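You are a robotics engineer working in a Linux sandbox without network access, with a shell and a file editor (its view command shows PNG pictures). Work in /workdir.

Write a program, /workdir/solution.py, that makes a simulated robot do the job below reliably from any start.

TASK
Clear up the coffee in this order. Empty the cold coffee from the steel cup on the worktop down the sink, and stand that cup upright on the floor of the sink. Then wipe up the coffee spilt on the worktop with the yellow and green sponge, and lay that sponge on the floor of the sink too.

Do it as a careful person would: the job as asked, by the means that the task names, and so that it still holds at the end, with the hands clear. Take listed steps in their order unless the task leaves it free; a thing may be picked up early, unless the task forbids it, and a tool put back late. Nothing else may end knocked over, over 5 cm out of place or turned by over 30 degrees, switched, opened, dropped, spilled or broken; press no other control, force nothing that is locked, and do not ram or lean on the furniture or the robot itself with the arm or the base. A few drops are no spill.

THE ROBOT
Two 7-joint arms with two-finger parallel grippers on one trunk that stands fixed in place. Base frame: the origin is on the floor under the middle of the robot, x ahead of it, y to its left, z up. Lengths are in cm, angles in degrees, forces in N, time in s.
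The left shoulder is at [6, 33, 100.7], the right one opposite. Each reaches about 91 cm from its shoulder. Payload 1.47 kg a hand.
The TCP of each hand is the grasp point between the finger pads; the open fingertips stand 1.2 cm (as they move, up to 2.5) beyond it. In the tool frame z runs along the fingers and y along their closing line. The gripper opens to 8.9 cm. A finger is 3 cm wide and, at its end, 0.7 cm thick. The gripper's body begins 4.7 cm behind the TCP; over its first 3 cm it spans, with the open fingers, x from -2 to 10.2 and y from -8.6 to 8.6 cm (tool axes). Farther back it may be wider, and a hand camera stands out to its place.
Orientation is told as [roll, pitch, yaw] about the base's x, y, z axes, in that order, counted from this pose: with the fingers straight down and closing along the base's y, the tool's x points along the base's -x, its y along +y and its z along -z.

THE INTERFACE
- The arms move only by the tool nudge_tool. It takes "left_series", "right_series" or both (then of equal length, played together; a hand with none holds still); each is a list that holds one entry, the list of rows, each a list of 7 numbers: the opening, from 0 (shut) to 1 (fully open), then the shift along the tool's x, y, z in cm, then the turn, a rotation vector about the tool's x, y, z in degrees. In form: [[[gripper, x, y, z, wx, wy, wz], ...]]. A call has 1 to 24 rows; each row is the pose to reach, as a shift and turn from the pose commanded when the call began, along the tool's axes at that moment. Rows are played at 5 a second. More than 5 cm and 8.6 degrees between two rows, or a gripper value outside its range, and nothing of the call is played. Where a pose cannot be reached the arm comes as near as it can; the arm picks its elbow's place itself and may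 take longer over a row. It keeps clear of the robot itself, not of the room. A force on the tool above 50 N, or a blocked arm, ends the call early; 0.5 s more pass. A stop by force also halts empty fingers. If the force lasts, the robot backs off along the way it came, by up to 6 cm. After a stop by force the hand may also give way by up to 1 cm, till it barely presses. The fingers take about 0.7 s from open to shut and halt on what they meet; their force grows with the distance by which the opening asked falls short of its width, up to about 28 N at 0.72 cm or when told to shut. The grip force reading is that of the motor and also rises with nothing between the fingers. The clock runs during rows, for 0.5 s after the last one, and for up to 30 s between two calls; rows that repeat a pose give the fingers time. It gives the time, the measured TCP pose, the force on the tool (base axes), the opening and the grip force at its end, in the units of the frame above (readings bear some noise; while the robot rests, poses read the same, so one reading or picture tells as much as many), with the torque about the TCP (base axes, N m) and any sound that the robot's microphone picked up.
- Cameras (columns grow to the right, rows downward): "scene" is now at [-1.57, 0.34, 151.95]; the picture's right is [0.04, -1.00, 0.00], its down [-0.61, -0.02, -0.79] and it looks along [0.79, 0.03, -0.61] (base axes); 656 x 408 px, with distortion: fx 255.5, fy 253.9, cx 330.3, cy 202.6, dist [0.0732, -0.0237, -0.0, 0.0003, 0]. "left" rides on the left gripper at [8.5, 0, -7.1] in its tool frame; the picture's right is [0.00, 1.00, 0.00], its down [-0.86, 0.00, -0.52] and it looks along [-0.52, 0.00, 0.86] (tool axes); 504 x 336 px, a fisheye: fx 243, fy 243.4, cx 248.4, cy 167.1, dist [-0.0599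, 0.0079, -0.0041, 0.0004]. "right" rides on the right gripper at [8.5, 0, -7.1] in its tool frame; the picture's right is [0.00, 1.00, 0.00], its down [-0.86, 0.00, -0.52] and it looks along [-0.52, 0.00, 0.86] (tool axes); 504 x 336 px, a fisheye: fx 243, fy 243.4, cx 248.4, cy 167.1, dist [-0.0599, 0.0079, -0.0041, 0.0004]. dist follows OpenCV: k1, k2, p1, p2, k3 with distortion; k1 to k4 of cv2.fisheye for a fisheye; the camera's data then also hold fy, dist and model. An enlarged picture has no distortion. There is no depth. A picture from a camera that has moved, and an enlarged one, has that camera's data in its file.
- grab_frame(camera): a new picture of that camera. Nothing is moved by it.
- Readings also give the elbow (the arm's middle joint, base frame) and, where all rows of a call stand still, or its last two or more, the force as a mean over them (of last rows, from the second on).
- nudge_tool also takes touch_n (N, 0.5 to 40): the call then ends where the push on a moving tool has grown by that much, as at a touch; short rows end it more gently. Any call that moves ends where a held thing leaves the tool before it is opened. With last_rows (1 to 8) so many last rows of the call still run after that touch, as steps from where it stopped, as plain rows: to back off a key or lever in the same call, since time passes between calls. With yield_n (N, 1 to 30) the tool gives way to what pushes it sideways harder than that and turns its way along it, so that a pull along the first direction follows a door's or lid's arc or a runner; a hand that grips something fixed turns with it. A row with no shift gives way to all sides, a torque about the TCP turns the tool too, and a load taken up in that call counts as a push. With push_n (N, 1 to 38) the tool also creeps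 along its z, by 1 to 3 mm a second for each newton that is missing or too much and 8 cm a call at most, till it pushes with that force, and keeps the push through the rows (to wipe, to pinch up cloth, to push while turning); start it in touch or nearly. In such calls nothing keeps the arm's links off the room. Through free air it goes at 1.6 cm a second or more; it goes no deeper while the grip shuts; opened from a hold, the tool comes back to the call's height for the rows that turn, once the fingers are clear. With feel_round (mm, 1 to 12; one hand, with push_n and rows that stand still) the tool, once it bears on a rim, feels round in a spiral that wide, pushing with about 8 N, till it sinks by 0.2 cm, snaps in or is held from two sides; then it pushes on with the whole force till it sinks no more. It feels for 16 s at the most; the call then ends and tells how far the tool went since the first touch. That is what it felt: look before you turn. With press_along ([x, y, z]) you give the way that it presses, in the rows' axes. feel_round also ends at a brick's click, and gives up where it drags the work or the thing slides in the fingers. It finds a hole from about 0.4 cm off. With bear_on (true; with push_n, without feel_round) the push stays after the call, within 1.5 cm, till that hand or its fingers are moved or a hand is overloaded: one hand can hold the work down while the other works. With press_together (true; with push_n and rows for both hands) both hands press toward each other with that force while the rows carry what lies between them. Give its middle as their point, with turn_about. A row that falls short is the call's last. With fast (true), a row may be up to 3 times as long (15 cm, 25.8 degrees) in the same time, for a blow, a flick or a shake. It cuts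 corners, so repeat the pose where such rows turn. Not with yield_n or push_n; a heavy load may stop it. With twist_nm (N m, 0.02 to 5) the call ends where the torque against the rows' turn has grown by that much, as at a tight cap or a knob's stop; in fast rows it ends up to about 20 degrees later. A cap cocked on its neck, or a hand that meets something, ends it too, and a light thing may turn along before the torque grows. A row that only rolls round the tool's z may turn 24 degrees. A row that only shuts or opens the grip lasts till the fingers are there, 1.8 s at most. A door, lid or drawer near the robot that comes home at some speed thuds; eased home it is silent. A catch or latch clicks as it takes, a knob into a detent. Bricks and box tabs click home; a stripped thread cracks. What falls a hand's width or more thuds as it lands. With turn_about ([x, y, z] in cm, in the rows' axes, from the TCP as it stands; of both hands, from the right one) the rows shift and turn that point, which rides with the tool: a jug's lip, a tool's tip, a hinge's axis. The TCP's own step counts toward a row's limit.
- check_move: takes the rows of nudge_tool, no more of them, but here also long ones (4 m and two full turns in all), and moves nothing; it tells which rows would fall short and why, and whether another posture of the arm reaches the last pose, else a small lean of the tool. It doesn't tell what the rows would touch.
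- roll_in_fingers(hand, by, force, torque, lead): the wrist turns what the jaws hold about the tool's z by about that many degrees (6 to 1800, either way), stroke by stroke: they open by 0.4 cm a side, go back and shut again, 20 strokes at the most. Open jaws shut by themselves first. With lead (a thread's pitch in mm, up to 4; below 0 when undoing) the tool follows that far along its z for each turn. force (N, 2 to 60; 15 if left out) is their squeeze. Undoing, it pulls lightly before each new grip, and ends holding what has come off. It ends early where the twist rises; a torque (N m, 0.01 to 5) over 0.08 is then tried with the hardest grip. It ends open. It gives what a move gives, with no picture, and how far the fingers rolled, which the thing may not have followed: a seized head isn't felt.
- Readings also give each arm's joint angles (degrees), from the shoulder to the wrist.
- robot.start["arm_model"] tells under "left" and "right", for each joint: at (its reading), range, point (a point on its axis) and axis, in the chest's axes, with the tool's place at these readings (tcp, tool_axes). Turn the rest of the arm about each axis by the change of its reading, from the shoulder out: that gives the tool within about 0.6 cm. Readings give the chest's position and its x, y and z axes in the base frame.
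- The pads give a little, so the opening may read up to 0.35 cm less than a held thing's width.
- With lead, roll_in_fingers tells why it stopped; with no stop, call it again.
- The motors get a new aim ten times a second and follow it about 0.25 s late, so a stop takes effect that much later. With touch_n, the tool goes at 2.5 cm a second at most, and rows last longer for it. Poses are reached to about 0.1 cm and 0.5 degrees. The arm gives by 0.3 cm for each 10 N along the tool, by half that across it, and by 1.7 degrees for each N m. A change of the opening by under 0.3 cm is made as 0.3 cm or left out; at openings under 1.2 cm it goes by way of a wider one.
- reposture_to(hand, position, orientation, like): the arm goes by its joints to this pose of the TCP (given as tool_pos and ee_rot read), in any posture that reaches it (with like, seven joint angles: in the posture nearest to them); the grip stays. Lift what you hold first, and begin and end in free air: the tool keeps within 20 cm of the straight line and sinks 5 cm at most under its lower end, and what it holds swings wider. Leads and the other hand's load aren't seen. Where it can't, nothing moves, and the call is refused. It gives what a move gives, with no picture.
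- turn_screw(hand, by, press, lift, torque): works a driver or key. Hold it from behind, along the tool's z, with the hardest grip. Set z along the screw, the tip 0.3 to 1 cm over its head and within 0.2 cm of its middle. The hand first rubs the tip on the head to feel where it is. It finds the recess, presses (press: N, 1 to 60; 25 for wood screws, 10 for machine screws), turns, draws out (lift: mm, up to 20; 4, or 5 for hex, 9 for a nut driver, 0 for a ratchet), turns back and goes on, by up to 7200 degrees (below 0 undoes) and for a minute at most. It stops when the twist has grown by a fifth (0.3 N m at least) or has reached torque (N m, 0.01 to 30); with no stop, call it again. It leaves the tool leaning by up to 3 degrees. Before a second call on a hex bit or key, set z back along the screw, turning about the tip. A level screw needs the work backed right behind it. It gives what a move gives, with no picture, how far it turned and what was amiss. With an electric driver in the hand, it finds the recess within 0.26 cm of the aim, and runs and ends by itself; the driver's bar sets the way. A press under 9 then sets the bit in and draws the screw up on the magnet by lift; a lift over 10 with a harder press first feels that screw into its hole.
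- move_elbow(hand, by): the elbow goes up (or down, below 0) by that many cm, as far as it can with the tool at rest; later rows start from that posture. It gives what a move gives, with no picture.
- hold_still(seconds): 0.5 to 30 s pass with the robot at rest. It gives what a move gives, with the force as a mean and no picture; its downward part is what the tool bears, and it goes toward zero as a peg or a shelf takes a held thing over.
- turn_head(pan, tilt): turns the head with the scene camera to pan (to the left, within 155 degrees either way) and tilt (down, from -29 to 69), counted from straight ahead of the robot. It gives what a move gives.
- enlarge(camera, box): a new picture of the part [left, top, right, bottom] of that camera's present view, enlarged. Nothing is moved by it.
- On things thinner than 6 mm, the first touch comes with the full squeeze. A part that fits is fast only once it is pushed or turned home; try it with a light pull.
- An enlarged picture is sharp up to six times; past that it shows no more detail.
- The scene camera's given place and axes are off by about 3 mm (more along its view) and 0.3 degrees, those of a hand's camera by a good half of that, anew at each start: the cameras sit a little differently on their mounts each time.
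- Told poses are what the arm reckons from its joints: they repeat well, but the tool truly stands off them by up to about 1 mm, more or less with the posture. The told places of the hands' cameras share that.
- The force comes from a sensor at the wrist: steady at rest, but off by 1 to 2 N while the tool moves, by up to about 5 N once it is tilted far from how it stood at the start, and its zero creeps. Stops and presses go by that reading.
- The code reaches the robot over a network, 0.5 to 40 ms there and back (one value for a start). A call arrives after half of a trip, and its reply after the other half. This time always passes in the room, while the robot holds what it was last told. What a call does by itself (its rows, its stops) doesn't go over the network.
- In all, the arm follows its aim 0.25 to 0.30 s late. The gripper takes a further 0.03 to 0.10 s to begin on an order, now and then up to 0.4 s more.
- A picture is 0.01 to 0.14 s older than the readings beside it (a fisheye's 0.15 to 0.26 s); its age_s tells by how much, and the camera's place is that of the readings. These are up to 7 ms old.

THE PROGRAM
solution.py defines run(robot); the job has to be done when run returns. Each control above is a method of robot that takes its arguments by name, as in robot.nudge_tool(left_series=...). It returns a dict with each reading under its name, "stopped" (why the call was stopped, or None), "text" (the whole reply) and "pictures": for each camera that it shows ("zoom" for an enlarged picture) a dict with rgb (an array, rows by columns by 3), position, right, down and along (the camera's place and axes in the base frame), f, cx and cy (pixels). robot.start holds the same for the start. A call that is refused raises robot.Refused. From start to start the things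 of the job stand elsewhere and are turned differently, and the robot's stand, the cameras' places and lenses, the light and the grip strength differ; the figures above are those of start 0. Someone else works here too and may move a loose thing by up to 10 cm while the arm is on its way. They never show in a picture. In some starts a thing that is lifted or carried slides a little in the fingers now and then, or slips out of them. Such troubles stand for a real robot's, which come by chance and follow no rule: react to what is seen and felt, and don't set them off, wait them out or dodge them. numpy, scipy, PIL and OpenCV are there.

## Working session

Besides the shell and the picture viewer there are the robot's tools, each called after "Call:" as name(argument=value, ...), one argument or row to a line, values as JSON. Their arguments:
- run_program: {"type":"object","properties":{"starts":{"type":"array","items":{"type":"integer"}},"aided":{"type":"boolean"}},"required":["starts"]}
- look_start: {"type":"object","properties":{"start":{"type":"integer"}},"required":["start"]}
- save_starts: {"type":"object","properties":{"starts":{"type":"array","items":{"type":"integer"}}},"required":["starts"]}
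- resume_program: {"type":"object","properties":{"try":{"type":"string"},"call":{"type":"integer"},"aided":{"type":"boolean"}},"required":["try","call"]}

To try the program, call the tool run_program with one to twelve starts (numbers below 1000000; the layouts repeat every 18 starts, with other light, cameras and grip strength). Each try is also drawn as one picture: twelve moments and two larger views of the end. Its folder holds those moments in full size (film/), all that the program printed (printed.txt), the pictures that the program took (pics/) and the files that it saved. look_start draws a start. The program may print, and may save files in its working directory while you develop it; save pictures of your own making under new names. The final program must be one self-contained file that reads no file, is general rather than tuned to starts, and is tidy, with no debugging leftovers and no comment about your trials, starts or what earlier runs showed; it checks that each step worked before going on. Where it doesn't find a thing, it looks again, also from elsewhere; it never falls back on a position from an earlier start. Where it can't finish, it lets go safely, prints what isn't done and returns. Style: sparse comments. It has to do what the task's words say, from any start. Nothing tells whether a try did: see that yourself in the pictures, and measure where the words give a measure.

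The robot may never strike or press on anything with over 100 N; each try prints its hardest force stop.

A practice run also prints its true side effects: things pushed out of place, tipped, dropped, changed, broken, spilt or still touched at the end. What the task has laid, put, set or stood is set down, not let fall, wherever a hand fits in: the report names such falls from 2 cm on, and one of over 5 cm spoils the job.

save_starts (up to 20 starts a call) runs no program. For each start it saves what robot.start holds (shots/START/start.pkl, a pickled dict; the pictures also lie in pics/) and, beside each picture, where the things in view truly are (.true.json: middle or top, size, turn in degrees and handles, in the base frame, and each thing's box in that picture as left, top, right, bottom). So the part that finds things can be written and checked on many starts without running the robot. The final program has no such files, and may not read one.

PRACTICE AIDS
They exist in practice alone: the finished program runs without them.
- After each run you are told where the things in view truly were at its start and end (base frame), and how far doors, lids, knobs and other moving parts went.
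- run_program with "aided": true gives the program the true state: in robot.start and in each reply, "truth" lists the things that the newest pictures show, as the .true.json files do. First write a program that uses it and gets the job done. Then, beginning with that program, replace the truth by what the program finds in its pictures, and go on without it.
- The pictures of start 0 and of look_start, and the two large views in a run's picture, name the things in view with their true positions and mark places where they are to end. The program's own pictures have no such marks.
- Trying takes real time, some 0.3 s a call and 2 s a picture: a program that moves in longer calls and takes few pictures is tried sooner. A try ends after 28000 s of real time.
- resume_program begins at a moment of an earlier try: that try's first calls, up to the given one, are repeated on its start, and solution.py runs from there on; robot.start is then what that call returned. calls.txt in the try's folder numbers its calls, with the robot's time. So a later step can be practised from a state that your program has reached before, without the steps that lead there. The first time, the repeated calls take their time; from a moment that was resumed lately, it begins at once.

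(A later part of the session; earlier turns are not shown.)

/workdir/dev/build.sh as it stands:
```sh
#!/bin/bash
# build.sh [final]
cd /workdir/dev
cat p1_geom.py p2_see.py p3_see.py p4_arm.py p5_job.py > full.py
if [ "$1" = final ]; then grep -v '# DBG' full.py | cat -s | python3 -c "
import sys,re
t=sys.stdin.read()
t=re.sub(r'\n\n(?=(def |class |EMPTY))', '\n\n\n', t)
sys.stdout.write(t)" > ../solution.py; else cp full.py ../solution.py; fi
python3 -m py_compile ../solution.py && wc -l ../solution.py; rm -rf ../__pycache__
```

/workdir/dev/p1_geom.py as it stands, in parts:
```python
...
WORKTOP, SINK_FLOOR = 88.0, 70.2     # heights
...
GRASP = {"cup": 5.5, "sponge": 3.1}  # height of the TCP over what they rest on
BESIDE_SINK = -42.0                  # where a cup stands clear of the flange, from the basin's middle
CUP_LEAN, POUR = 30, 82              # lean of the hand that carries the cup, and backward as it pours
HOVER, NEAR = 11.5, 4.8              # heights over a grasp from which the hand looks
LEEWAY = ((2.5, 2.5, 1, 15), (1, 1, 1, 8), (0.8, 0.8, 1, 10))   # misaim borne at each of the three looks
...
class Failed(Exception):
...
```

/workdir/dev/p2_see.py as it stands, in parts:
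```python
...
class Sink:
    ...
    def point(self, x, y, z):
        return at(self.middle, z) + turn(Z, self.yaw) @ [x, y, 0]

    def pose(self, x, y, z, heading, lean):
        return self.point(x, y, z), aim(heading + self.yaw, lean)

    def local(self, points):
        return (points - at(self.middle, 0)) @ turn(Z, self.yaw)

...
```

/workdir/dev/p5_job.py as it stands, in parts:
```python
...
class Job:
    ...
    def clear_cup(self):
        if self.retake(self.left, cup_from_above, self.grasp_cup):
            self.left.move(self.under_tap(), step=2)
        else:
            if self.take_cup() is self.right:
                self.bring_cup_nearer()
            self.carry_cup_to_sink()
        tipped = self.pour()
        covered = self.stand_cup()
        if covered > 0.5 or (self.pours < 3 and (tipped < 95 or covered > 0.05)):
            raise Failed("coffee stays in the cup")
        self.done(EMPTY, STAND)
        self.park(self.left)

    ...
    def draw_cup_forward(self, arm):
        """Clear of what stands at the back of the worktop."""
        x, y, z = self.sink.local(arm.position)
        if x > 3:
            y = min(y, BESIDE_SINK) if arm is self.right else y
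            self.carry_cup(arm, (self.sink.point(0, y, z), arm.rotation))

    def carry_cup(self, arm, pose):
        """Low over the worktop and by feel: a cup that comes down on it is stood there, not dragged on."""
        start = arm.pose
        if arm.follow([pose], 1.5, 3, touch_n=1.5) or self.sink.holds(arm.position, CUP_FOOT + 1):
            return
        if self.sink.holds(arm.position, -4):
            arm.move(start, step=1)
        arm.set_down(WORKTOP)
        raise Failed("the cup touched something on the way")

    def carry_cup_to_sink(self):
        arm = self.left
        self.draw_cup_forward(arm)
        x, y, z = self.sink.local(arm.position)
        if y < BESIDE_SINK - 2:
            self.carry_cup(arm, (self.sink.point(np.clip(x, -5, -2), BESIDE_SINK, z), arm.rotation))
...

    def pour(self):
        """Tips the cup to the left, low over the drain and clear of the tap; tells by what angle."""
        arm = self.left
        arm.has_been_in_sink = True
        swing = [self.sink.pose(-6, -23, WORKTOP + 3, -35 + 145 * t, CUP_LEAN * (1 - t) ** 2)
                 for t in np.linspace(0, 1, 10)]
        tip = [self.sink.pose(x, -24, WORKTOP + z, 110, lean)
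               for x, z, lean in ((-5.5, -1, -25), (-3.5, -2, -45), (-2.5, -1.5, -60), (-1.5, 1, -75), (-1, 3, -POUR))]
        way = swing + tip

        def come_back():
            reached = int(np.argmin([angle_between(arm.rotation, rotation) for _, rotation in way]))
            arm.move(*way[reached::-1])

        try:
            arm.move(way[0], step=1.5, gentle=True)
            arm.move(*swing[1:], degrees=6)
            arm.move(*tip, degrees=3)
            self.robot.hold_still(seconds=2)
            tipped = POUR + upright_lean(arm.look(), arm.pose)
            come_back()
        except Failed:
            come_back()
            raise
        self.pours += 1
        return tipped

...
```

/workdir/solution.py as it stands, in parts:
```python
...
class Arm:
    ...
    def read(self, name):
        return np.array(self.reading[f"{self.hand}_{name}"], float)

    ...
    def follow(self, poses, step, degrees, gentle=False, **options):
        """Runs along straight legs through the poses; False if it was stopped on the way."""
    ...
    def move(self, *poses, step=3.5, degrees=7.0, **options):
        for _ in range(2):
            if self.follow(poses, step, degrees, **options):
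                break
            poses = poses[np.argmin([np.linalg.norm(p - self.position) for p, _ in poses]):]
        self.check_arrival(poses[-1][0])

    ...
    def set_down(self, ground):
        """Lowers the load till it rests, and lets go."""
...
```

```bash
cd /workdir/dev; mkdir -p old4; cp p?_*.py old4/; python3 - <<'E'
import re
t=open('p5_job.py').read()
old=t[t.index('    def carry_cup(self, arm, pose):'):t.index('    def pour(self):')]
new='''    def carry_cup(self, arm, pose):
        """Low over the worktop and by feel: a cup that comes down on it is stood there, not dragged on."""
        if not arm.follow([pose], 1.5, 3, touch_n=1.5):
            arm.set_down(WORKTOP)
            raise Failed("the cup touched something on the way")

    def carry_cup_to_sink(self):
        arm = self.left
        self.draw_cup_forward(arm)
        x, y, z = self.sink.local(arm.position)
        if y < BASIN_SIDE - 1:
            self.carry_cup(arm, (self.sink.point(np.clip(x, -5, -2), BASIN_SIDE, z), arm.rotation))
        arm.move(self.sink.pose(-6, -23, z, -35, CUP_LEAN), step=2.5)

'''
t=t.replace(old,new)
t=t.replace("covered > 0.05)","covered > 0.15)")
open('p5_job.py','w').write(t)
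g=open('p1_geom.py').read()
g=g.replace('''BESIDE_SINK = -42.0                  # where a cup stands clear of the flange, from the basin's middle
''','''BESIDE_SINK = -42.0                  # where a cup stands clear of the flange, from the basin's middle
BASIN_SIDE = -38.0                   # and where it still has firm ground under its whole foot
''')
open('p1_geom.py','w').write(g)
E
diff old4/p5_job.py p5_job.py; grep -n "BESIDE_SINK" p?_*.py; ./build.sh final; awk 'length>120' ../solution.py; grep -c dbg ../solution.py; cat p2_see.py p3_see.py
```

```text
145c145
<         if covered > 0.5 or (self.pours < 3 and (tipped < 95 or covered > 0.05)):
---
>         if covered > 0.5 or (self.pours < 3 and (tipped < 95 or covered > 0.15)):
230,236c230,232
<         start = arm.pose
<         if arm.follow([pose], 1.5, 3, touch_n=1.5) or self.sink.holds(arm.position, CUP_FOOT + 1):
<             return
<         if self.sink.holds(arm.position, -4):
<             arm.move(start, step=1)
<         arm.set_down(WORKTOP)
<         raise Failed("the cup touched something on the way")
---
>         if not arm.follow([pose], 1.5, 3, touch_n=1.5):
>             arm.set_down(WORKTOP)
>             raise Failed("the cup touched something on the way")
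242,244c238,240
<         if y < BESIDE_SINK - 2:
<             self.carry_cup(arm, (self.sink.point(np.clip(x, -5, -2), BESIDE_SINK, z), arm.rotation))
<         self.carry_cup(arm, self.sink.pose(-6, -23, z, -35, CUP_LEAN))
---
>         if y < BASIN_SIDE - 1:
>             self.carry_cup(arm, (self.sink.point(np.clip(x, -5, -2), BASIN_SIDE, z), arm.rotation))
>         arm.move(self.sink.pose(-6, -23, z, -35, CUP_LEAN), step=2.5)
p1_geom.py:18:BESIDE_SINK = -42.0                  # where a cup stands clear of the flange, from the basin's middle
p5_job.py:225:            y = min(y, BESIDE_SINK) if arm is self.right else y
901 ../solution.py
0


def cup_candidates(view, middle, half):
    """Places of upright cups on the worktop seen from afar, best first: a round rim over a smooth grey wall."""
    plan = Plan(view, at(middle, WORKTOP + CUP_HEIGHT), half, 0.15)
    found = []
    for score, rim in peaks(plan, ring_scores(plan, CUP_RADIUS, 0.15), 12):
        across = turn(Z, bearing(rim - view.position)) @ Y
        wall = Plan(view, at(rim, WORKTOP + 2.2), (2.2, 1.5), 0.1, np.array([across, Z, X]).T)
        banding = np.abs(np.gradient(wall.blur(wall.shade(), 0.15), wall.cell, axis=1)).mean()
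        tint = np.ptp(np.log(wall.rgb.mean((0, 1)) + 6))
        found.append((score - 0.6 * min(banding, 0.5) - 0.3 * max(tint - 0.2, 0), rim))
    return [rim for score, rim in sorted(found, key=lambda f: -f[0]) if score > 0.25]


def cup_from_above(view, near, ground, within):
    """The middle of an upright cup's rim, or None."""
    plan = Plan(view, at(near, ground + CUP_HEIGHT), within + CUP_RADIUS + 1, 0.08)
    scores = ring_scores(plan, CUP_RADIUS, 0.1)
    scores[np.linalg.norm(plan.points[..., :2] - near[:2], axis=2) > within] = 0
    score, rim = peaks(plan, scores, 1)[0]
    dbg("  ring", round(score, 2))  # DBG
    return rim if score > (0.42 if gap(rim, near) < 1.5 else 0.55) else None


def upright_lean(view, pose):
    """The hand's lean at which the held cup is upright, from a fit of its rim's place and its bottom."""
    down, right = np.gradient(cv2.GaussianBlur(np.log(view.rgb.mean(2) + 15), (0, 0), 1.0))
    edges = view.usable * (right + 1j * down) ** 2 / (right ** 2 + down ** 2 + 0.06 ** 2)
    arc = np.radians(np.arange(0, 360, 7.5))[:, None]
    camera = (view.position - pose[0]) @ pose[1]

    def follows(field, ring):
        pixels = view.project(pose[0] + ring @ pose[1].T)
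        along = (np.roll(pixels, 1, 1) - np.roll(pixels, -1, 1)) @ (1, 1j)
        cells = np.clip(pixels.round().astype(int), 0, np.subtract(field.shape[::-1], 1))
        return -(field[cells[..., 1], cells[..., 0]] * along.conj() / along).real

    def fit(guesses, blur):
        field = ndimage.gaussian_filter(edges, blur)
        middle, lean = guesses[:, None, :3], np.radians(guesses[:, 3, None, None])
        up = np.sin(lean) * X - np.cos(lean) * Z
        circle = np.cos(arc) * np.cross(up, Y) + np.sin(arc) * Y
        bottom = middle - (CUP_HEIGHT - 0.3) * up + CUP_FOOT * circle
        # Where the bottom is seen in line with the rim, the rim's edge must not count twice.
        over = np.sum((camera - middle) * up, 2, keepdims=True)
        crossing = camera + (bottom - camera) * over / np.maximum(over + CUP_HEIGHT - 0.3, 1)
        apart = np.abs(np.linalg.norm(crossing - middle, axis=2) - CUP_RADIUS) > 0.5
        return (0.6 * follows(field, middle + (CUP_RADIUS + 0.07) * circle).mean(1)
                + 0.4 * (follows(field, bottom) * apart).sum(1) / np.maximum(apart.sum(1), 0.75 * len(arc)))

    def grid(middle, half, counts):
        offsets = np.meshgrid(*[np.linspace(-h, h, n) for h, n in zip(half, counts)])
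        return middle + np.stack(offsets, -1).reshape(-1, 4)

    coarse = grid((0.7, 0, -1, 10), (2.5, 0, 2.25, 51), (26, 1, 19, 35))
    fine = np.vstack([grid(g, (0.14, 0.24, 0.16, 2), (5, 7, 5, 3)) for g in coarse[np.argsort(-fit(coarse, 4))[:24]]])
    best = fine[fit(fine, 1.5).argmax()]
    dbg("in hand", best.round(1), fit(fine, 1.5).max().round(2))  # DBG
    return best[3]


class Sink:
    def __init__(self, middle, yaw):
        self.middle, self.yaw = np.array(middle[:2]), yaw

    def point(self, x, y, z):
        return at(self.middle, z) + turn(Z, self.yaw) @ [x, y, 0]

    def pose(self, x, y, z, heading, lean):
        return self.point(x, y, z), aim(heading + self.yaw, lean)

    def local(self, points):
        return (points - at(self.middle, 0)) @ turn(Z, self.yaw)

    def holds(self, points, margin=0.0):
        x, y, _ = np.moveaxis(self.local(points), -1, 0)
        beyond = np.maximum([abs(x) - BASIN[1] + CORNER, abs(y) - BASIN[3] + CORNER], 0)
        return np.hypot(*beyond) < CORNER - margin

    def has_room(self, pose):
        """Whether the open gripper keeps clear of the basin's walls and the caddy."""
        points = pose[0] + GRIPPER @ pose[1].T
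        x, y, z = self.local(points).T
        return np.all((z > WORKTOP + 2) | self.holds(points, 0.5) & ((x < CADDY[0] - 0.5) | (y < CADDY[1] - 2)))


def sink_outline():
    """Points on the straight edges of the flange and the basin, each with its outward normal."""
    edges = []
    for (front, back, right, left), corner in ((FLANGE, 2), (BASIN, CORNER)):
        for y in np.arange(right + corner, left - 10, 1.0):
            edges += [(front, y, -1, 0), (back, y, 1, 0)]
        edges += [(x, right, 0, -1) for x in np.arange(front + corner, back - corner, 0.4)]
    return np.array(edges)


def find_sink(view, near, within, yaws):
    """The sink whose outline best parts the light worktop from the flange and that from the basin."""
    plan = Plan(view, at(near, WORKTOP), np.add(within, (30, 44)), 0.2)
    shade = plan.blur(cv2.morphologyEx(plan.shade(), cv2.MORPH_CLOSE, plan.disc(0.6)), 0.2)
    slope = [np.tanh(g / 0.15) * plan.seen for g in np.gradient(shade, plan.cell)]
    edges, best = sink_outline(), (-1, None)
    half = np.round(np.divide((30, 44), plan.cell)).astype(int)
    inner = (slice(half[0], -half[0]), slice(half[1], -half[1]))
    for yaw in yaws:
        spin = turn(Z, yaw)[:2, :2]
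        cells = np.round(edges[:, :2] @ spin.T / plan.cell).astype(int) + half
        scores = 0
        for axis in (0, 1):
            kernel = np.zeros(2 * half + 1, np.float32)
            np.add.at(kernel, tuple(cells.T), (edges[:, 2:] @ spin.T)[:, axis] / len(edges))
            scores = scores + cv2.matchTemplate(slope[axis].astype(np.float32), kernel, cv2.TM_CCORR)
        top = np.unravel_index(scores.argmax(), scores.shape)
        if scores[top] > best[0]:
            best = (scores[top], Sink(plan.points[inner][top], yaw))
    return best


def coffee_share(view, rim):
    """How much of the standing cup's bottom is brown or dark, from 0 to 1."""
    plan = Plan(view, rim - (CUP_HEIGHT - 0.5) * Z, 8, 0.06)
    red, blue = plan.colour()
    shade = plan.shade()
    coffee = (red - blue > 0.1) | (shade < np.median(shade[plan.seen]) - 0.8)
    return coffee[np.linalg.norm(plan.points[..., :2] - rim[:2], axis=2) < 1.6].mean()


def find_sponge(view, near, ground, within):
    """The sponge as x, y, the height it lies on and the heading of its length, or None."""
    plan = Plan(view, at(near, ground + SPONGE[2]), np.add(within, 6), 0.12)
    red, blue = plan.colour()
    shade = plan.blur(plan.shade(), 0.15)
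    green = (red < -0.16) & (blue < -0.07)
    yellow = (np.abs(red - 0.1) < 0.17) & (blue < -0.4)
    dark = shade < np.median(shade[plan.seen]) - 0.15 if plan.seen.any() else green
    for mask in (green & dark, green, yellow):
        found = []
        for patch in plan.patches(cv2.morphologyEx(mask.astype(np.uint8), cv2.MORPH_OPEN, plan.disc(0.4)) > 0, 30):
            middle, size, heading = cv2.minAreaRect(plan.points[patch][:, :2].astype(np.float32))
            misfit = np.abs(np.sort(size)[::-1] / SPONGE[:2] - 1.05).max()
            if misfit < 0.25 and plan.area(patch) > 0.75 * size[0] * size[1]:
                found.append((misfit, (*middle, ground, heading + (90 if size[0] < size[1] else 0))))
        if found:
            return np.array(min(found)[1])
    return None


def find_spills(view, sink):
    """The puddles of coffee on the worktop right of the sink, each as its points."""
    plan = Plan(view, sink.point(0, -62, WORKTOP), (22.5, 27), 0.2, turn(Z, sink.yaw))
    red, blue = plan.colour()
    brown = (red > 0.23) & (blue < -0.15)
    return [plan.points[patch] for patch in plan.patches(brown, 1.5)
            if np.median(blue[patch]) < -0.48 and not (patch[-1].any() or patch[:, 0].any())]


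def find_film(view, spill, least_tint):
    """The points on and round a spill where the worktop is still tinted by coffee."""
    low, high = spill.min(0), spill.max(0)
    plan = Plan(view, (low + high) / 2, (high - low)[:2] / 2 + 7, 0.1)
    red, blue = plan.colour()
    shade = plan.shade()
    clear = plan.seen & (shade > plan.blur(shade, 1.0)) & (plan.rgb.max(2) < 252) & (red > -0.08)
    close = np.all((plan.points > low - 2.5) & (plan.points < high + 2.5), axis=2)
    tint = plan.blur((red - blue) * (clear & close), 0.5) / np.maximum(plan.blur(clear & close, 0.5), 0.15)
    if (clear & ~close).any():
        tint -= np.median((red - blue)[clear & ~close])
    dbg("film", np.percentile(tint[close], [5, 50, 95, 99, 100]).round(3))  # DBG
    return plan.points[sum(plan.patches(close & (tint > least_tint), 1.0), np.zeros(close.shape)) > 0]


def is_bare(view, spot, radius):
    plan = Plan(view, at(spot, WORKTOP), 12, 0.2)
    close = np.linalg.norm(plan.points - at(spot, WORKTOP), axis=2) < radius
    return np.mean(np.hypot(*plan.colour())[close] > 0.18) < 0.05
```

Call:
run_program(
  starts=[131,132,133,134,135,136,137,138,139,140,141,142],
)

```text
start 131: the program ran to its end; ended at 194 s after 93 calls; force stops 0; side effects: none; picture: runs/018_start131/film.png
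truly, at the start (base frame, cm): steel cup middle [67.8, -26.7, 91.8], turned 179.0 degrees; kitchen sink middle [66.5, 28.5, 78.5], turned -90.0 degrees; kitchen sink top [62.0, 28.5, 70.2], turned -90.0 degrees; sponge middle [71.3, -43.9, 89.6]
truly, at the end (base frame, cm): steel cup middle [62.0, 31.4, 74.0], turned 154.0 degrees; kitchen sink middle [66.5, 28.5, 78.5], turned -90.0 degrees; kitchen sink top [62.0, 28.5, 70.2], turned -90.0 degrees; sponge middle [60.7, 6.5, 71.8]; pink rimmed food box middle [59.0, 69.3, 96.9], turned -90.0 degrees; mint dish cloth middle [60.2, 70.8, 97.9], its own corners [[52.9, 74.2, 101.5], [54.0, 66.0, 93.2], [64.4, 66.7, 101.7], [66.0, 73.8, 101.0]], 71% lying open; steel rice bowl middle [56.5, 80.5, 95.4], turned -90.0 degrees
truly, parts that move: tap lever turns from 0 (shut) to 55 (open) degrees: 0 at the start, 0 to 0 on the way, 0 at the end; top kitchen drawer slides from 0 (shut) to 400 (open) mm: 0 at the start, 0 to 0 on the way, 0 at the end; tap spout turns from -35 (shut) to 70 (open) degrees: 0 at the start, 0 to 0 on the way, 0 at the end; dish soap pump slides from 0 (shut) to 12 (open) mm: -0 at the start, -0 to -0 on the way, -0 at the end; right sink cupboard door turns from 0 (shut) to 100 (open) degrees: 0 at the start, 0 to 0 on the way, 0 at the end; left sink cupboard door turns from 0 (shut) to 100 (open) degrees: 0 at the start, 0 to 0 on the way, 0 at the end
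All done.

start 132: the program ran to its end; ended at 232 s after 109 calls; force stops 0; side effects: none; picture: runs/018_start132/film.png
truly, at the start (base frame, cm): steel cup middle [64.8, -8.5, 91.8], turned 0.0 degrees; kitchen sink middle [66.5, 28.5, 78.5], turned -90.0 degrees; kitchen sink top [62.0, 28.5, 70.2], turned -90.0 degrees; sponge middle [68.1, -37.1, 89.6]; green rag middle [51.0, -15.1, 88.1], its own corners [[44.5, -9.1, 88.1], [47.8, -23.4, 88.1], [57.5, -21.1, 88.1], [54.1, -6.9, 88.1]], 100% lying open; tap spout middle [77.3, 16.8, 113.6], turned to 0.0 degrees (shut -35.0, open 70.0)
truly, at the end (base frame, cm): steel cup middle [61.3, 31.5, 74.0], turned -55.0 degrees; kitchen sink middle [66.5, 28.5, 78.5], turned -90.0 degrees; kitchen sink top [62.0, 28.5, 70.2], turned -90.0 degrees; sponge middle [60.0, 6.7, 71.8]; pink rimmed food box middle [59.0, 69.3, 96.9], turned -90.0 degrees; mint dish cloth middle [60.2, 70.8, 97.9], its own corners [[52.9, 74.2, 101.5], [54.0, 66.0, 93.2], [64.4, 66.7, 101.7], [66.0, 73.8, 101.0]], 71% lying open; steel rice bowl middle [56.5, 80.5, 95.4], turned -90.0 degrees
truly, parts that move: tap spout turns from -35 (shut) to 70 (open) degrees: 0 at the start, 0 to 0 on the way, 0 at the end; tap lever turns from 0 (shut) to 55 (open) degrees: 0 at the start, 0 to 0 on the way, 0 at the end; dish soap pump slides from 0 (shut) to 12 (open) mm: -0 at the start, -0 to -0 on the way, -0 at the end; right sink cupboard door turns from 0 (shut) to 100 (open) degrees: 0 at the start, 0 to 0 on the way, 0 at the end; left sink cupboard door turns from 0 (shut) to 100 (open) degrees: 0 at the start, 0 to 0 on the way, 0 at the end; top kitchen drawer slides from 0 (shut) to 400 (open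) mm: 0 at the start, 0 to 0 on the way, 0 at the end
Trying again: coffee stays in the cup.
All done.

start 133: the program ran to its end; ended at 194 s after 93 calls; force stops 0; side effects: none; picture: runs/018_start133/film.png
truly, at the start (base frame, cm): steel cup middle [69.0, -26.8, 91.8], turned -155.0 degrees; kitchen sink middle [66.5, 23.5, 78.5], turned -90.0 degrees; kitchen sink top [62.0, 23.5, 70.2], turned -90.0 degrees; sponge middle [63.1, -52.3, 89.6]; green rag middle [51.0, -20.1, 88.1], its own corners [[44.5, -14.1, 88.1], [47.8, -28.4, 88.1], [57.5, -26.1, 88.1], [54.1, -11.9, 88.1]], 100% lying open; tap spout middle [77.3, 11.8, 113.6], turned to 0.0 degrees (shut -35.0, open 70.0)
truly, at the end (base frame, cm): steel cup middle [61.3, 27.0, 74.0], turned 170.0 degrees; kitchen sink middle [66.5, 23.5, 78.5], turned -90.0 degrees; kitchen sink top [62.0, 23.5, 70.2], turned -90.0 degrees; sponge middle [59.5, 2.2, 71.8]; pink rimmed food box middle [59.0, 64.3, 96.9], turned -90.0 degrees; mint dish cloth middle [60.2, 65.8, 97.9], its own corners [[52.9, 69.2, 101.5], [54.0, 61.0, 93.2], [64.4, 61.7, 101.7], [66.0, 68.8, 101.0]], 71% lying open; steel rice bowl middle [56.5, 75.5, 95.4], turned -90.0 degrees; drinking flask cap middle [69.5, 72.8, 109.4], turned -90.0 degrees; steel cup middle [55.0, 86.5, 96.5], turned -90.0 degrees
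truly, parts that move: tap spout turns from -35 (shut) to 70 (open) degrees: 0 at the start, 0 to 0 on the way, 0 at the end; tap lever turns from 0 (shut) to 55 (open) degrees: 0 at the start, 0 to 0 on the way, 0 at the end; top kitchen drawer slides from 0 (shut) to 400 (open) mm: 0 at the start, 0 to 0 on the way, 0 at the end; dish soap pump slides from 0 (shut) to 12 (open) mm: -0 at the start, -0 to -0 on the way, -0 at the end; right sink cupboard door turns from 0 (shut) to 100 (open) degrees: 0 at the start, 0 to 0 on the way, 0 at the end; left sink cupboard door turns from 0 (shut) to 100 (open) degrees: 0 at the start, 0 to 0 on the way, 0 at the end
Trying again: the cup touched something on the way.
All done.

start 134: the program ran to its end; ended at 195 s after 92 calls; force stops 0; side effects: none; picture: runs/018_start134/film.png
truly, at the start (base frame, cm): steel cup middle [68.6, -33.3, 91.8], turned 26.0 degrees; kitchen sink middle [66.5, 23.5, 78.5], turned -90.0 degrees; kitchen sink top [62.0, 23.5, 70.2], turned -90.0 degrees; sponge middle [57.8, -57.3, 89.6]; tap spout middle [77.3, 11.8, 113.6], turned to 0.0 degrees (shut -35.0, open 70.0); green rag middle [51.0, -20.1, 88.1], its own corners [[44.5, -14.1, 88.1], [47.8, -28.4, 88.1], [57.5, -26.1, 88.1], [54.1, -11.9, 88.1]], 100% lying open
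truly, at the end (base frame, cm): steel cup middle [62.0, 27.1, 74.0], turned -10.0 degrees; kitchen sink middle [66.5, 23.5, 78.5], turned -90.0 degrees; kitchen sink top [62.0, 23.5, 70.2], turned -90.0 degrees; sponge middle [60.1, 1.8, 71.8]; pink rimmed food box middle [59.0, 64.3, 96.9], turned -90.0 degrees; mint dish cloth middle [60.2, 65.8, 97.9], its own corners [[52.9, 69.2, 101.5], [54.0, 61.0, 93.2], [64.4, 61.7, 101.7], [66.0, 68.8, 101.0]], 71% lying open; steel rice bowl middle [56.5, 75.5, 95.4], turned -90.0 degrees; steel cup middle [55.0, 86.5, 96.5], turned -90.0 degrees
truly, parts that move: tap spout turns from -35 (shut) to 70 (open) degrees: 0 at the start, 0 to 0 on the way, 0 at the end; tap lever turns from 0 (shut) to 55 (open) degrees: 0 at the start, 0 to 0 on the way, 0 at the end; top kitchen drawer slides from 0 (shut) to 400 (open) mm: 0 at the start, 0 to 0 on the way, 0 at the end; dish soap pump slides from 0 (shut) to 12 (open) mm: -0 at the start, -0 to -0 on the way, -0 at the end; right sink cupboard door turns from 0 (shut) to 100 (open) degrees: 0 at the start, 0 to 0 on the way, 0 at the end; left sink cupboard door turns from 0 (shut) to 100 (open) degrees: 0 at the start, 0 to 0 on the way, 0 at the end
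All done.

start 135: the program ran to its end; ended at 402 s after 200 calls; force stops 0; side effects: spare sponge was laid on the spill, not wiped over it; picture: runs/018_start135/film.png
truly, at the start (base frame, cm): steel cup middle [65.6, -14.7, 91.8], turned 12.0 degrees; kitchen sink middle [66.5, 23.5, 78.5], turned -90.0 degrees; kitchen sink top [62.0, 23.5, 70.2], turned -90.0 degrees; sponge middle [65.5, -52.1, 89.6]; green rag middle [51.0, -20.1, 88.1], its own corners [[44.5, -14.1, 88.1], [47.8, -28.4, 88.1], [57.5, -26.1, 88.1], [54.1, -11.9, 88.1]], 100% lying open; tap spout middle [77.3, 11.8, 113.6], turned to 0.0 degrees (shut -35.0, open 70.0)
truly, at the end (base frame, cm): steel cup middle [61.1, 26.5, 74.0], turned -15.0 degrees; kitchen sink middle [66.5, 23.5, 78.5], turned -90.0 degrees; kitchen sink top [62.0, 23.5, 70.2], turned -90.0 degrees; sponge middle [65.5, -52.1, 89.6]; pink rimmed food box middle [59.0, 64.3, 96.9], turned -90.0 degrees; mint dish cloth middle [60.2, 65.8, 97.9], its own corners [[52.9, 69.2, 101.5], [54.0, 61.0, 93.2], [64.4, 61.7, 101.7], [66.0, 68.8, 101.0]], 71% lying open; steel rice bowl middle [56.5, 75.5, 95.4], turned -90.0 degrees; drinking flask cap middle [69.5, 72.8, 109.4], turned -90.0 degrees; steel cup middle [55.0, 86.5, 96.5], turned -90.0 degrees
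truly, parts that move: tap spout turns from -35 (shut) to 70 (open) degrees: 0 at the start, 0 to 0 on the way, 0 at the end; tap lever turns from 0 (shut) to 55 (open) degrees: 0 at the start, 0 to 0 on the way, 0 at the end; dish soap pump slides from 0 (shut) to 12 (open) mm: -0 at the start, -0 to -0 on the way, -0 at the end; right sink cupboard door turns from 0 (shut) to 100 (open) degrees: 0 at the start, 0 to 0 on the way, 0 at the end; left sink cupboard door turns from 0 (shut) to 100 (open) degrees: 0 at the start, 0 to 0 on the way, 0 at the end
Trying again: coffee stays in the cup.
Trying again: coffee stays in the cup.
Trying again: coffee stays in the cup.
Trying again: coffee stays in the cup.
Trying again: coffee stays in the cup.
Stopped: coffee stays in the cup.
Not done: empty the cup down the sink, stand the cup in the sink, wipe up the spill, lay the sponge in the sink.

start 136: the program ran to its end; ended at 173 s after 79 calls; force stops 0; side effects: none; picture: runs/018_start136/film.png
truly, at the start (base frame, cm): steel cup middle [64.7, -21.6, 91.8], turned 79.0 degrees; kitchen sink middle [61.5, 28.5, 78.5], turned -90.0 degrees; kitchen sink top [57.0, 28.5, 70.2], turned -90.0 degrees; sponge middle [46.4, -44.7, 89.6]; green rag middle [46.0, -15.1, 88.1], its own corners [[39.5, -9.1, 88.1], [42.8, -23.4, 88.1], [52.5, -21.0, 88.1], [49.1, -6.9, 88.1]], 100% lying open; tap spout middle [72.3, 16.8, 113.6], turned to 0.0 degrees (shut -35.0, open 70.0)
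truly, at the end (base frame, cm): steel cup middle [56.4, 31.7, 74.0], turned 40.0 degrees; kitchen sink middle [61.5, 28.5, 78.5], turned -90.0 degrees; kitchen sink top [57.0, 28.5, 70.2], turned -90.0 degrees; sponge middle [54.6, 7.0, 71.8]; pink rimmed food box middle [54.0, 69.3, 96.9], turned -90.0 degrees; mint dish cloth middle [55.2, 70.8, 97.9], its own corners [[47.9, 74.2, 101.5], [49.0, 66.0, 93.2], [59.4, 66.7, 101.7], [61.0, 73.9, 101.0]], 71% lying open; steel rice bowl middle [51.5, 80.5, 95.4], turned -90.0 degrees; long spoon middle [69.6, 68.0, 103.6], turned -90.0 degrees; empty drinking flask middle [64.5, 77.7, 101.6], turned -90.0 degrees; long spoon middle [71.0, 68.0, 103.6], turned -90.0 degrees
truly, parts that move: tap spout turns from -35 (shut) to 70 (open) degrees: 0 at the start, 0 to 0 on the way, 0 at the end; tap lever turns from 0 (shut) to 55 (open) degrees: 0 at the start, 0 to 0 on the way, 0 at the end; top kitchen drawer slides from 0 (shut) to 400 (open) mm: 0 at the start, 0 to 0 on the way, 0 at the end; dish soap pump slides from 0 (shut) to 12 (open) mm: -0 at the start, -0 to -0 on the way, -0 at the end; right sink cupboard door turns from 0 (shut) to 100 (open) degrees: 0 at the start, 0 to 0 on the way, 0 at the end; left sink cupboard door turns from 0 (shut) to 100 (open) degrees: 0 at the start, 0 to 0 on the way, 0 at the end
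All done.

start 137: the program ran to its end; ended at 173 s after 76 calls; force stops 0; side effects: none; picture: runs/018_start137/film.png
truly, at the start (base frame, cm): steel cup middle [65.7, -17.8, 91.8], turned 147.0 degrees; kitchen sink middle [66.5, 28.5, 78.5], turned -90.0 degrees; kitchen sink top [62.0, 28.5, 70.2], turned -90.0 degrees; sponge middle [61.3, -50.8, 89.6]; green rag middle [51.0, -15.1, 88.1], its own corners [[44.5, -9.1, 88.1], [47.8, -23.4, 88.1], [57.5, -21.1, 88.1], [54.1, -6.9, 88.1]], 100% lying open
truly, at the end (base frame, cm): steel cup middle [62.5, 31.9, 74.0], turned 111.0 degrees; kitchen sink middle [66.5, 28.5, 78.5], turned -90.0 degrees; kitchen sink top [62.0, 28.5, 70.2], turned -90.0 degrees; sponge middle [60.8, 6.7, 71.8]; pink rimmed food box middle [59.0, 69.3, 96.9], turned -90.0 degrees; mint dish cloth middle [60.2, 70.8, 97.9], its own corners [[52.9, 74.2, 101.5], [54.0, 66.0, 93.2], [64.4, 66.7, 101.7], [66.0, 73.8, 101.0]], 71% lying open; steel rice bowl middle [56.5, 80.5, 95.4], turned -90.0 degrees
truly, parts that move: tap spout turns from -35 (shut) to 70 (open) degrees: 0 at the start, 0 to 0 on the way, 0 at the end; tap lever turns from 0 (shut) to 55 (open) degrees: 0 at the start, 0 to 0 on the way, 0 at the end; top kitchen drawer slides from 0 (shut) to 400 (open) mm: 0 at the start, 0 to 0 on the way, 0 at the end; dish soap pump slides from 0 (shut) to 12 (open) mm: -0 at the start, -0 to -0 on the way, -0 at the end; right sink cupboard door turns from 0 (shut) to 100 (open) degrees: 0 at the start, 0 to 0 on the way, 0 at the end; left sink cupboard door turns from 0 (shut) to 100 (open) degrees: 0 at the start, 0 to 0 on the way, 0 at the end
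All done.

start 138: the program ran to its end; ended at 215 s after 104 calls; force stops 0; side effects: none; picture: runs/018_start138/film.png
truly, at the start (base frame, cm): steel cup middle [72.5, -25.9, 91.8], turned 117.0 degrees; kitchen sink middle [71.5, 23.5, 78.5], turned -90.0 degrees; kitchen sink top [67.0, 23.5, 70.2], turned -90.0 degrees; sponge middle [76.7, -48.3, 89.6]
truly, at the end (base frame, cm): steel cup middle [66.1, 26.9, 74.0], turned 80.0 degrees; kitchen sink middle [71.5, 23.5, 78.5], turned -90.0 degrees; kitchen sink top [67.0, 23.5, 70.2], turned -90.0 degrees; sponge middle [64.6, 2.4, 71.8]; pink rimmed food box middle [64.0, 64.3, 96.9], turned -90.0 degrees; mint dish cloth middle [65.2, 65.8, 97.9], its own corners [[57.9, 69.2, 101.5], [59.0, 61.0, 93.2], [69.4, 61.7, 101.7], [71.0, 68.8, 101.0]], 71% lying open; steel rice bowl middle [61.5, 75.5, 95.4], turned -90.0 degrees
truly, parts that move: tap lever turns from 0 (shut) to 55 (open) degrees: 0 at the start, 0 to 0 on the way, 0 at the end; tap spout turns from -35 (shut) to 70 (open) degrees: 0 at the start, 0 to 0 on the way, 0 at the end; top kitchen drawer slides from 0 (shut) to 400 (open) mm: 0 at the start, 0 to 0 on the way, 0 at the end; dish soap pump slides from 0 (shut) to 12 (open) mm: -0 at the start, -0 to -0 on the way, -0 at the end; right sink cupboard door turns from 0 (shut) to 100 (open) degrees: 0 at the start, 0 to 0 on the way, 0 at the end; left sink cupboard door turns from 0 (shut) to 100 (open) degrees: 0 at the start, 0 to 0 on the way, 0 at the end
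All done.

start 139: the program ran to its end; ended at 168 s after 77 calls; force stops 0; side effects: none; picture: runs/018_start139/film.png
truly, at the start (base frame, cm): steel cup middle [68.7, -14.3, 91.8], turned -135.0 degrees; kitchen sink middle [66.5, 28.5, 78.5], turned -90.0 degrees; kitchen sink top [62.0, 28.5, 70.2], turned -90.0 degrees; sponge middle [67.2, -38.1, 89.6]; green rag middle [51.0, -15.1, 88.1], its own corners [[44.5, -9.1, 88.1], [47.8, -23.4, 88.1], [57.5, -21.0, 88.1], [54.1, -6.9, 88.1]], 100% lying open; tap spout middle [77.3, 16.8, 113.6], turned to 0.0 degrees (shut -35.0, open 70.0)
truly, at the end (base frame, cm): steel cup middle [60.5, 31.1, 74.0], turned -179.0 degrees; kitchen sink middle [66.5, 28.5, 78.5], turned -90.0 degrees; kitchen sink top [62.0, 28.5, 70.2], turned -90.0 degrees; sponge middle [59.0, 6.9, 71.8]; pink rimmed food box middle [59.0, 69.3, 96.9], turned -90.0 degrees; mint dish cloth middle [60.2, 70.8, 97.9], its own corners [[52.9, 74.2, 101.5], [54.0, 66.0, 93.2], [64.4, 66.7, 101.7], [66.0, 73.9, 101.0]], 71% lying open; steel rice bowl middle [56.5, 80.5, 95.4], turned -90.0 degrees
truly, parts that move: tap spout turns from -35 (shut) to 70 (open) degrees: 0 at the start, 0 to 0 on the way, 0 at the end; tap lever turns from 0 (shut) to 55 (open) degrees: 0 at the start, 0 to 0 on the way, 0 at the end; top kitchen drawer slides from 0 (shut) to 400 (open) mm: 0 at the start, 0 to 0 on the way, 0 at the end; dish soap pump slides from 0 (shut) to 12 (open) mm: -0 at the start, -0 to -0 on the way, -0 at the end; right sink cupboard door turns from 0 (shut) to 100 (open) degrees: 0 at the start, 0 to 0 on the way, 0 at the end; left sink cupboard door turns from 0 (shut) to 100 (open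) degrees: 0 at the start, 0 to 0 on the way, 0 at the end
All done.

start 140: the program ran to its end; ended at 169 s after 76 calls; force stops 0; side effects: none; picture: runs/018_start140/film.png
truly, at the start (base frame, cm): steel cup middle [66.5, -16.5, 91.8], turned 15.0 degrees; kitchen sink middle [66.5, 23.5, 78.5], turned -90.0 degrees; kitchen sink top [62.0, 23.5, 70.2], turned -90.0 degrees; sponge middle [62.0, -55.4, 89.6]; green rag middle [51.0, -20.1, 88.1], its own corners [[44.5, -14.1, 88.1], [47.8, -28.4, 88.1], [57.5, -26.1, 88.1], [54.1, -11.9, 88.1]], 100% lying open
truly, at the end (base frame, cm): steel cup middle [61.4, 26.6, 74.0], turned -14.0 degrees; kitchen sink middle [66.5, 23.5, 78.5], turned -90.0 degrees; kitchen sink top [62.0, 23.5, 70.2], turned -90.0 degrees; sponge middle [59.8, 1.7, 71.8]; pink rimmed food box middle [59.0, 64.3, 96.9], turned -90.0 degrees; mint dish cloth middle [60.2, 65.8, 97.9], its own corners [[52.9, 69.2, 101.5], [54.0, 61.0, 93.2], [64.4, 61.7, 101.7], [66.0, 68.8, 101.0]], 71% lying open; steel rice bowl middle [56.5, 75.5, 95.4], turned -90.0 degrees; drinking flask cap middle [69.5, 72.8, 109.4], turned -90.0 degrees; steel cup middle [55.0, 86.5, 96.5], turned -90.0 degrees
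truly, parts that move: tap spout turns from -35 (shut) to 70 (open) degrees: 0 at the start, 0 to 0 on the way, 0 at the end; tap lever turns from 0 (shut) to 55 (open) degrees: 0 at the start, 0 to 0 on the way, 0 at the end; dish soap pump slides from 0 (shut) to 12 (open) mm: -0 at the start, -0 to -0 on the way, -0 at the end; right sink cupboard door turns from 0 (shut) to 100 (open) degrees: 0 at the start, 0 to 0 on the way, 0 at the end; left sink cupboard door turns from 0 (shut) to 100 (open) degrees: 0 at the start, 0 to 0 on the way, 0 at the end; top kitchen drawer slides from 0 (shut) to 400 (open) mm: 0 at the start, 0 to 0 on the way, 0 at the end
All done.

start 141: the program ran to its end; ended at 175 s after 78 calls; force stops 0; side effects: none; picture: runs/018_start141/film.png
truly, at the start (base frame, cm): steel cup middle [64.4, -15.6, 91.8], turned -146.0 degrees; kitchen sink middle [66.5, 33.5, 78.5], turned -90.0 degrees; kitchen sink top [62.0, 33.5, 70.2], turned -90.0 degrees; sponge middle [53.3, -42.5, 89.6]; green rag middle [51.0, -10.1, 88.1], its own corners [[44.5, -4.1, 88.1], [47.8, -18.4, 88.1], [57.5, -16.0, 88.1], [54.1, -1.9, 88.1]], 100% lying open; tap spout middle [77.3, 21.8, 113.6], turned to 0.0 degrees (shut -35.0, open 70.0)
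truly, at the end (base frame, cm): steel cup middle [62.1, 36.5, 74.0], turned 170.0 degrees; kitchen sink middle [66.5, 33.5, 78.5], turned -90.0 degrees; kitchen sink top [62.0, 33.5, 70.2], turned -90.0 degrees; sponge middle [61.5, 11.8, 71.8]; pink rimmed food box middle [59.0, 74.3, 96.9], turned -90.0 degrees; mint dish cloth middle [60.2, 75.8, 97.9], its own corners [[52.9, 79.2, 101.5], [54.0, 71.0, 93.2], [64.4, 71.7, 101.7], [66.0, 78.9, 101.0]], 71% lying open
truly, parts that move: tap spout turns from -35 (shut) to 70 (open) degrees: 0 at the start, 0 to 0 on the way, 0 at the end; tap lever turns from 0 (shut) to 55 (open) degrees: 0 at the start, 0 to 0 on the way, 0 at the end; top kitchen drawer slides from 0 (shut) to 400 (open) mm: 0 at the start, 0 to 0 on the way, 0 at the end; dish soap pump slides from 0 (shut) to 12 (open) mm: -0 at the start, -0 to -0 on the way, -0 at the end; right sink cupboard door turns from 0 (shut) to 100 (open) degrees: 0 at the start, 0 to 0 on the way, 0 at the end; left sink cupboard door turns from 0 (shut) to 100 (open) degrees: 0 at the start, 0 to 0 on the way, 0 at the end
All done.

start 142: the program ran to its end; ended at 172 s after 76 calls; force stops 0; side effects: none; picture: runs/018_start142/film.png
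truly, at the start (base frame, cm): steel cup middle [59.7, -16.4, 91.8], turned 95.0 degrees; kitchen sink middle [61.5, 33.5, 78.5], turned -90.0 degrees; kitchen sink top [57.0, 33.5, 70.2], turned -90.0 degrees; sponge middle [62.3, -34.3, 89.6]; green rag middle [46.0, -10.1, 88.1], its own corners [[39.5, -4.1, 88.1], [42.8, -18.4, 88.1], [52.5, -16.1, 88.1], [49.1, -1.9, 88.1]], 100% lying open; tap spout middle [72.3, 21.8, 113.6], turned to 0.0 degrees (shut -35.0, open 70.0)
truly, at the end (base frame, cm): steel cup middle [55.6, 36.6, 74.0], turned 57.0 degrees; kitchen sink middle [61.5, 33.5, 78.5], turned -90.0 degrees; kitchen sink top [57.0, 33.5, 70.2], turned -90.0 degrees; sponge middle [53.8, 12.0, 71.8]; pink rimmed food box middle [54.0, 74.3, 96.9], turned -90.0 degrees; mint dish cloth middle [55.2, 75.8, 97.9], its own corners [[47.9, 79.2, 101.5], [49.0, 71.0, 93.2], [59.4, 71.7, 101.7], [61.0, 78.8, 101.0]], 71% lying open; steel rice bowl middle [51.5, 85.5, 95.4], turned -90.0 degrees
truly, parts that move: tap spout turns from -35 (shut) to 70 (open) degrees: 0 at the start, 0 to 0 on the way, 0 at the end; tap lever turns from 0 (shut) to 55 (open) degrees: 0 at the start, 0 to 0 on the way, 0 at the end; top kitchen drawer slides from 0 (shut) to 400 (open) mm: 0 at the start, 0 to 0 on the way, 0 at the end; dish soap pump slides from 0 (shut) to 12 (open) mm: -0 at the start, -0 to -0 on the way, -0 at the end; right sink cupboard door turns from 0 (shut) to 100 (open) degrees: 0 at the start, 0 to 0 on the way, 0 at the end; left sink cupboard door turns from 0 (shut) to 100 (open) degrees: 0 at the start, 0 to 0 on the way, 0 at the end
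All done.
```

```bash
cd /workdir; ls runs/018_start135/pics | head -100; cat dev/t13.py; cat dev/t12.py; cat dev/replay.py; cat dev/data.py
```

```text
000_left.json
000_left.png
000_right.json
000_right.png
000_scene.json
000_scene.png
005_scene.json
005_scene.png
006_zoom.json
006_zoom.png
010_left.json
010_left.png
012_left.json
012_left.png
015_left.json
015_left.png
028_left.json
028_left.png
034_left.json
034_left.png
042_left.json
042_left.png
050_left.json
050_left.png
052_left.json
052_left.png
054_left.json
054_left.png
057_left.json
057_left.png
072_left.json
072_left.png
078_left.json
078_left.png
085_left.json
085_left.png
092_left.json
092_left.png
094_left.json
094_left.png
096_left.json
096_left.png
099_left.json
099_left.png
112_left.json
112_left.png
117_left.json
117_left.png
124_left.json
124_left.png
131_left.json
131_left.png
133_left.json
133_left.png
135_left.json
135_left.png
137_left.json
137_left.png
151_left.json
151_left.png
155_left.json
155_left.png
162_left.json
162_left.png
169_left.json
169_left.png
171_left.json
171_left.png
173_left.json
173_left.png
175_left.json
175_left.png
188_left.json
188_left.png
193_left.json
193_left.png
199_left.json
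199_left.png
206_left.json
206_left.png
208_left.json
208_left.png
210_left.json
210_left.png
212_left.json
212_left.png
225_left.json
225_left.png
229_left.json
229_left.png
236_left.json
236_left.png
from data import *
import full as S
out={}
for d in sorted(glob.glob('/workdir/runs/01[12]_*'))+sorted(glob.glob('/workdir/runs/009_*')):
    st=int(d.split('start')[-1]); T=truth(st); sp=np.array(T['sponge']['centre']); sk=np.array(T['kitchen sink']['centre'])
    for p in pics(d,'right')[1:]:
        v=S.View(load(p))
        ground=88; near=sp
        if v.position[1]>sk[1]-32: ground=70.2; near=sk+(-6.5,-21.5,0)
        elif S.gap(v.position,sp)>18: continue
        plan=S.Plan(v,S.at(near,ground+3.2),18,0.12)
        red,blue=plan.colour(); shade=plan.blur(plan.shade(),.15)
        green=(red<-0.16)&(blue<-0.07); dark=shade<np.median(shade[plan.seen])-.15
        res=[]
        for name,mask in (('gd',green&dark),('g',green)):
            for patch in plan.patches(cv2.morphologyEx(mask.astype(np.uint8), cv2.MORPH_OPEN, plan.disc(0.4)) > 0, 30):
                m,sz,h=cv2.minAreaRect(plan.points[patch][:, :2].astype(np.float32))
                if S.gap(m,near)<(2 if ground>80 else 4): res.append(sorted(sz)[::-1]+[plan.area(patch)/sz[0]/sz[1]])
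            if res: break
        hgt=v.position[2]-ground
        key=('sink' if ground<80 else 'top', 'hi' if hgt>19 else 'mid' if hgt>13.5 else 'low')
        if res: out.setdefault(key,[]).append(res[0]+[st])
for k,v in out.items():
    v=np.array(v); print(k,len(v),v[:,:3].min(0),np.median(v[:,:3],axis=0),v[:,:3].max(0), v[np.argsort(-v[:,0])[:5]][:,[0,1,3]].tolist())
from data import *
import full as S
d='/workdir/runs/012_start102/pics/'
rows=[]
for n in ('077_right','085_right'):
    v=S.View(load(d+n))
    near=np.array([76.8,-48.5,88,117.8])
    plan=S.Plan(v,S.at(near,88+3.2),18,0.12)
    red,blue=plan.colour(); shade=plan.blur(plan.shade(),.15)
    green=(red<-0.16)&(blue<-0.07); dark=shade<np.median(shade[plan.seen])-.15
    for name,mask in (('gd',green&dark),('g',green)):
        for patch in plan.patches(cv2.morphologyEx(mask.astype(np.uint8), cv2.MORPH_OPEN, plan.disc(0.4)) > 0, 10):
            m,sz,h=cv2.minAreaRect(plan.points[patch][:, :2].astype(np.float32)); print(n,name,np.round(m,1),np.round(sz,1),plan.area(patch)/sz[0]/sz[1])
    a=cv2.resize(v.rgb,(450,301)).astype(np.uint8)
    b=plan.rgb.astype(np.uint8)[::-1,::-1]
    c=np.dstack([green*255,(green&dark)*255,plan.seen*80]).astype(np.uint8)[::-1,::-1]
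    rows.append(np.hstack([a,b,c]))
cv2.imwrite('v/a.png',np.vstack(rows)[:,:,::-1])
from viz import *
import re
s=pickle.load(open('/workdir/shots/0/start.pkl','rb')); K={'l':Kin(s,'left'),'r':Kin(s,'right')}
from data import truth
def replay(d,lim=2.5):
    st=int(d.rstrip('/').split('start')[-1]); sx,sy=truth(st)['kitchen sink']['centre'][:2]
    last={}; out=[]
    for l in open(d+'/log.txt'):
        m=re.match(r'([\d.]+) ([lr]) (\S+).*?\[([^\]]*)\] \[([^\]]*)\] F',l)
        if not m: continue
        h=m[2]; q=np.array(m[5].split(),float)
        if h in last:
            best=(99,'')
            ts=np.linspace(0,1,15) if m[3]=='swing' else [1.]
            for t in ts:
                o=clear(spheres(K[h],last[h]+(q-last[h])*t),sx,sy); o={k:v for k,v in o.items() if k!='finger/top' and not (k=='knuckle/top' and v>1.5)}
                k=min(o,key=o.get)
                if o[k]<best[0]: best=(o[k],k)
            if best[0]<lim: out.append(f'{m[1]}{h}:{m[3]}:{best[1]}={best[0]:.1f}')
        last[h]=q
    print(st,' '.join(out))
if __name__=='__main__':
    for d in sys.argv[1:]: replay(d)
import sys, json, glob, os, cv2, numpy as np
def load(path):
    p=json.load(open(path+'.json')); p['rgb']=cv2.imread(path+'.png')[:,:,::-1].copy(); return p
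def truth(s):
    T={}
    for c in ['scene','left','right']:
        for t in json.load(open(f'/workdir/shots/{s%18}/pics/000_{c}.true.json'))['things']:
            if 'centre' in t: T[t['name']]=t
    return T
def pics(d, kind=''):
    return [f[:-4] for f in sorted(glob.glob(d+'/pics/*.png')) if kind in os.path.basename(f)]
S6=[2,3,4,6,8,9,10,12,19,31,33,35]
np.set_printoptions(precision=2,suppress=True,linewidth=200)
```

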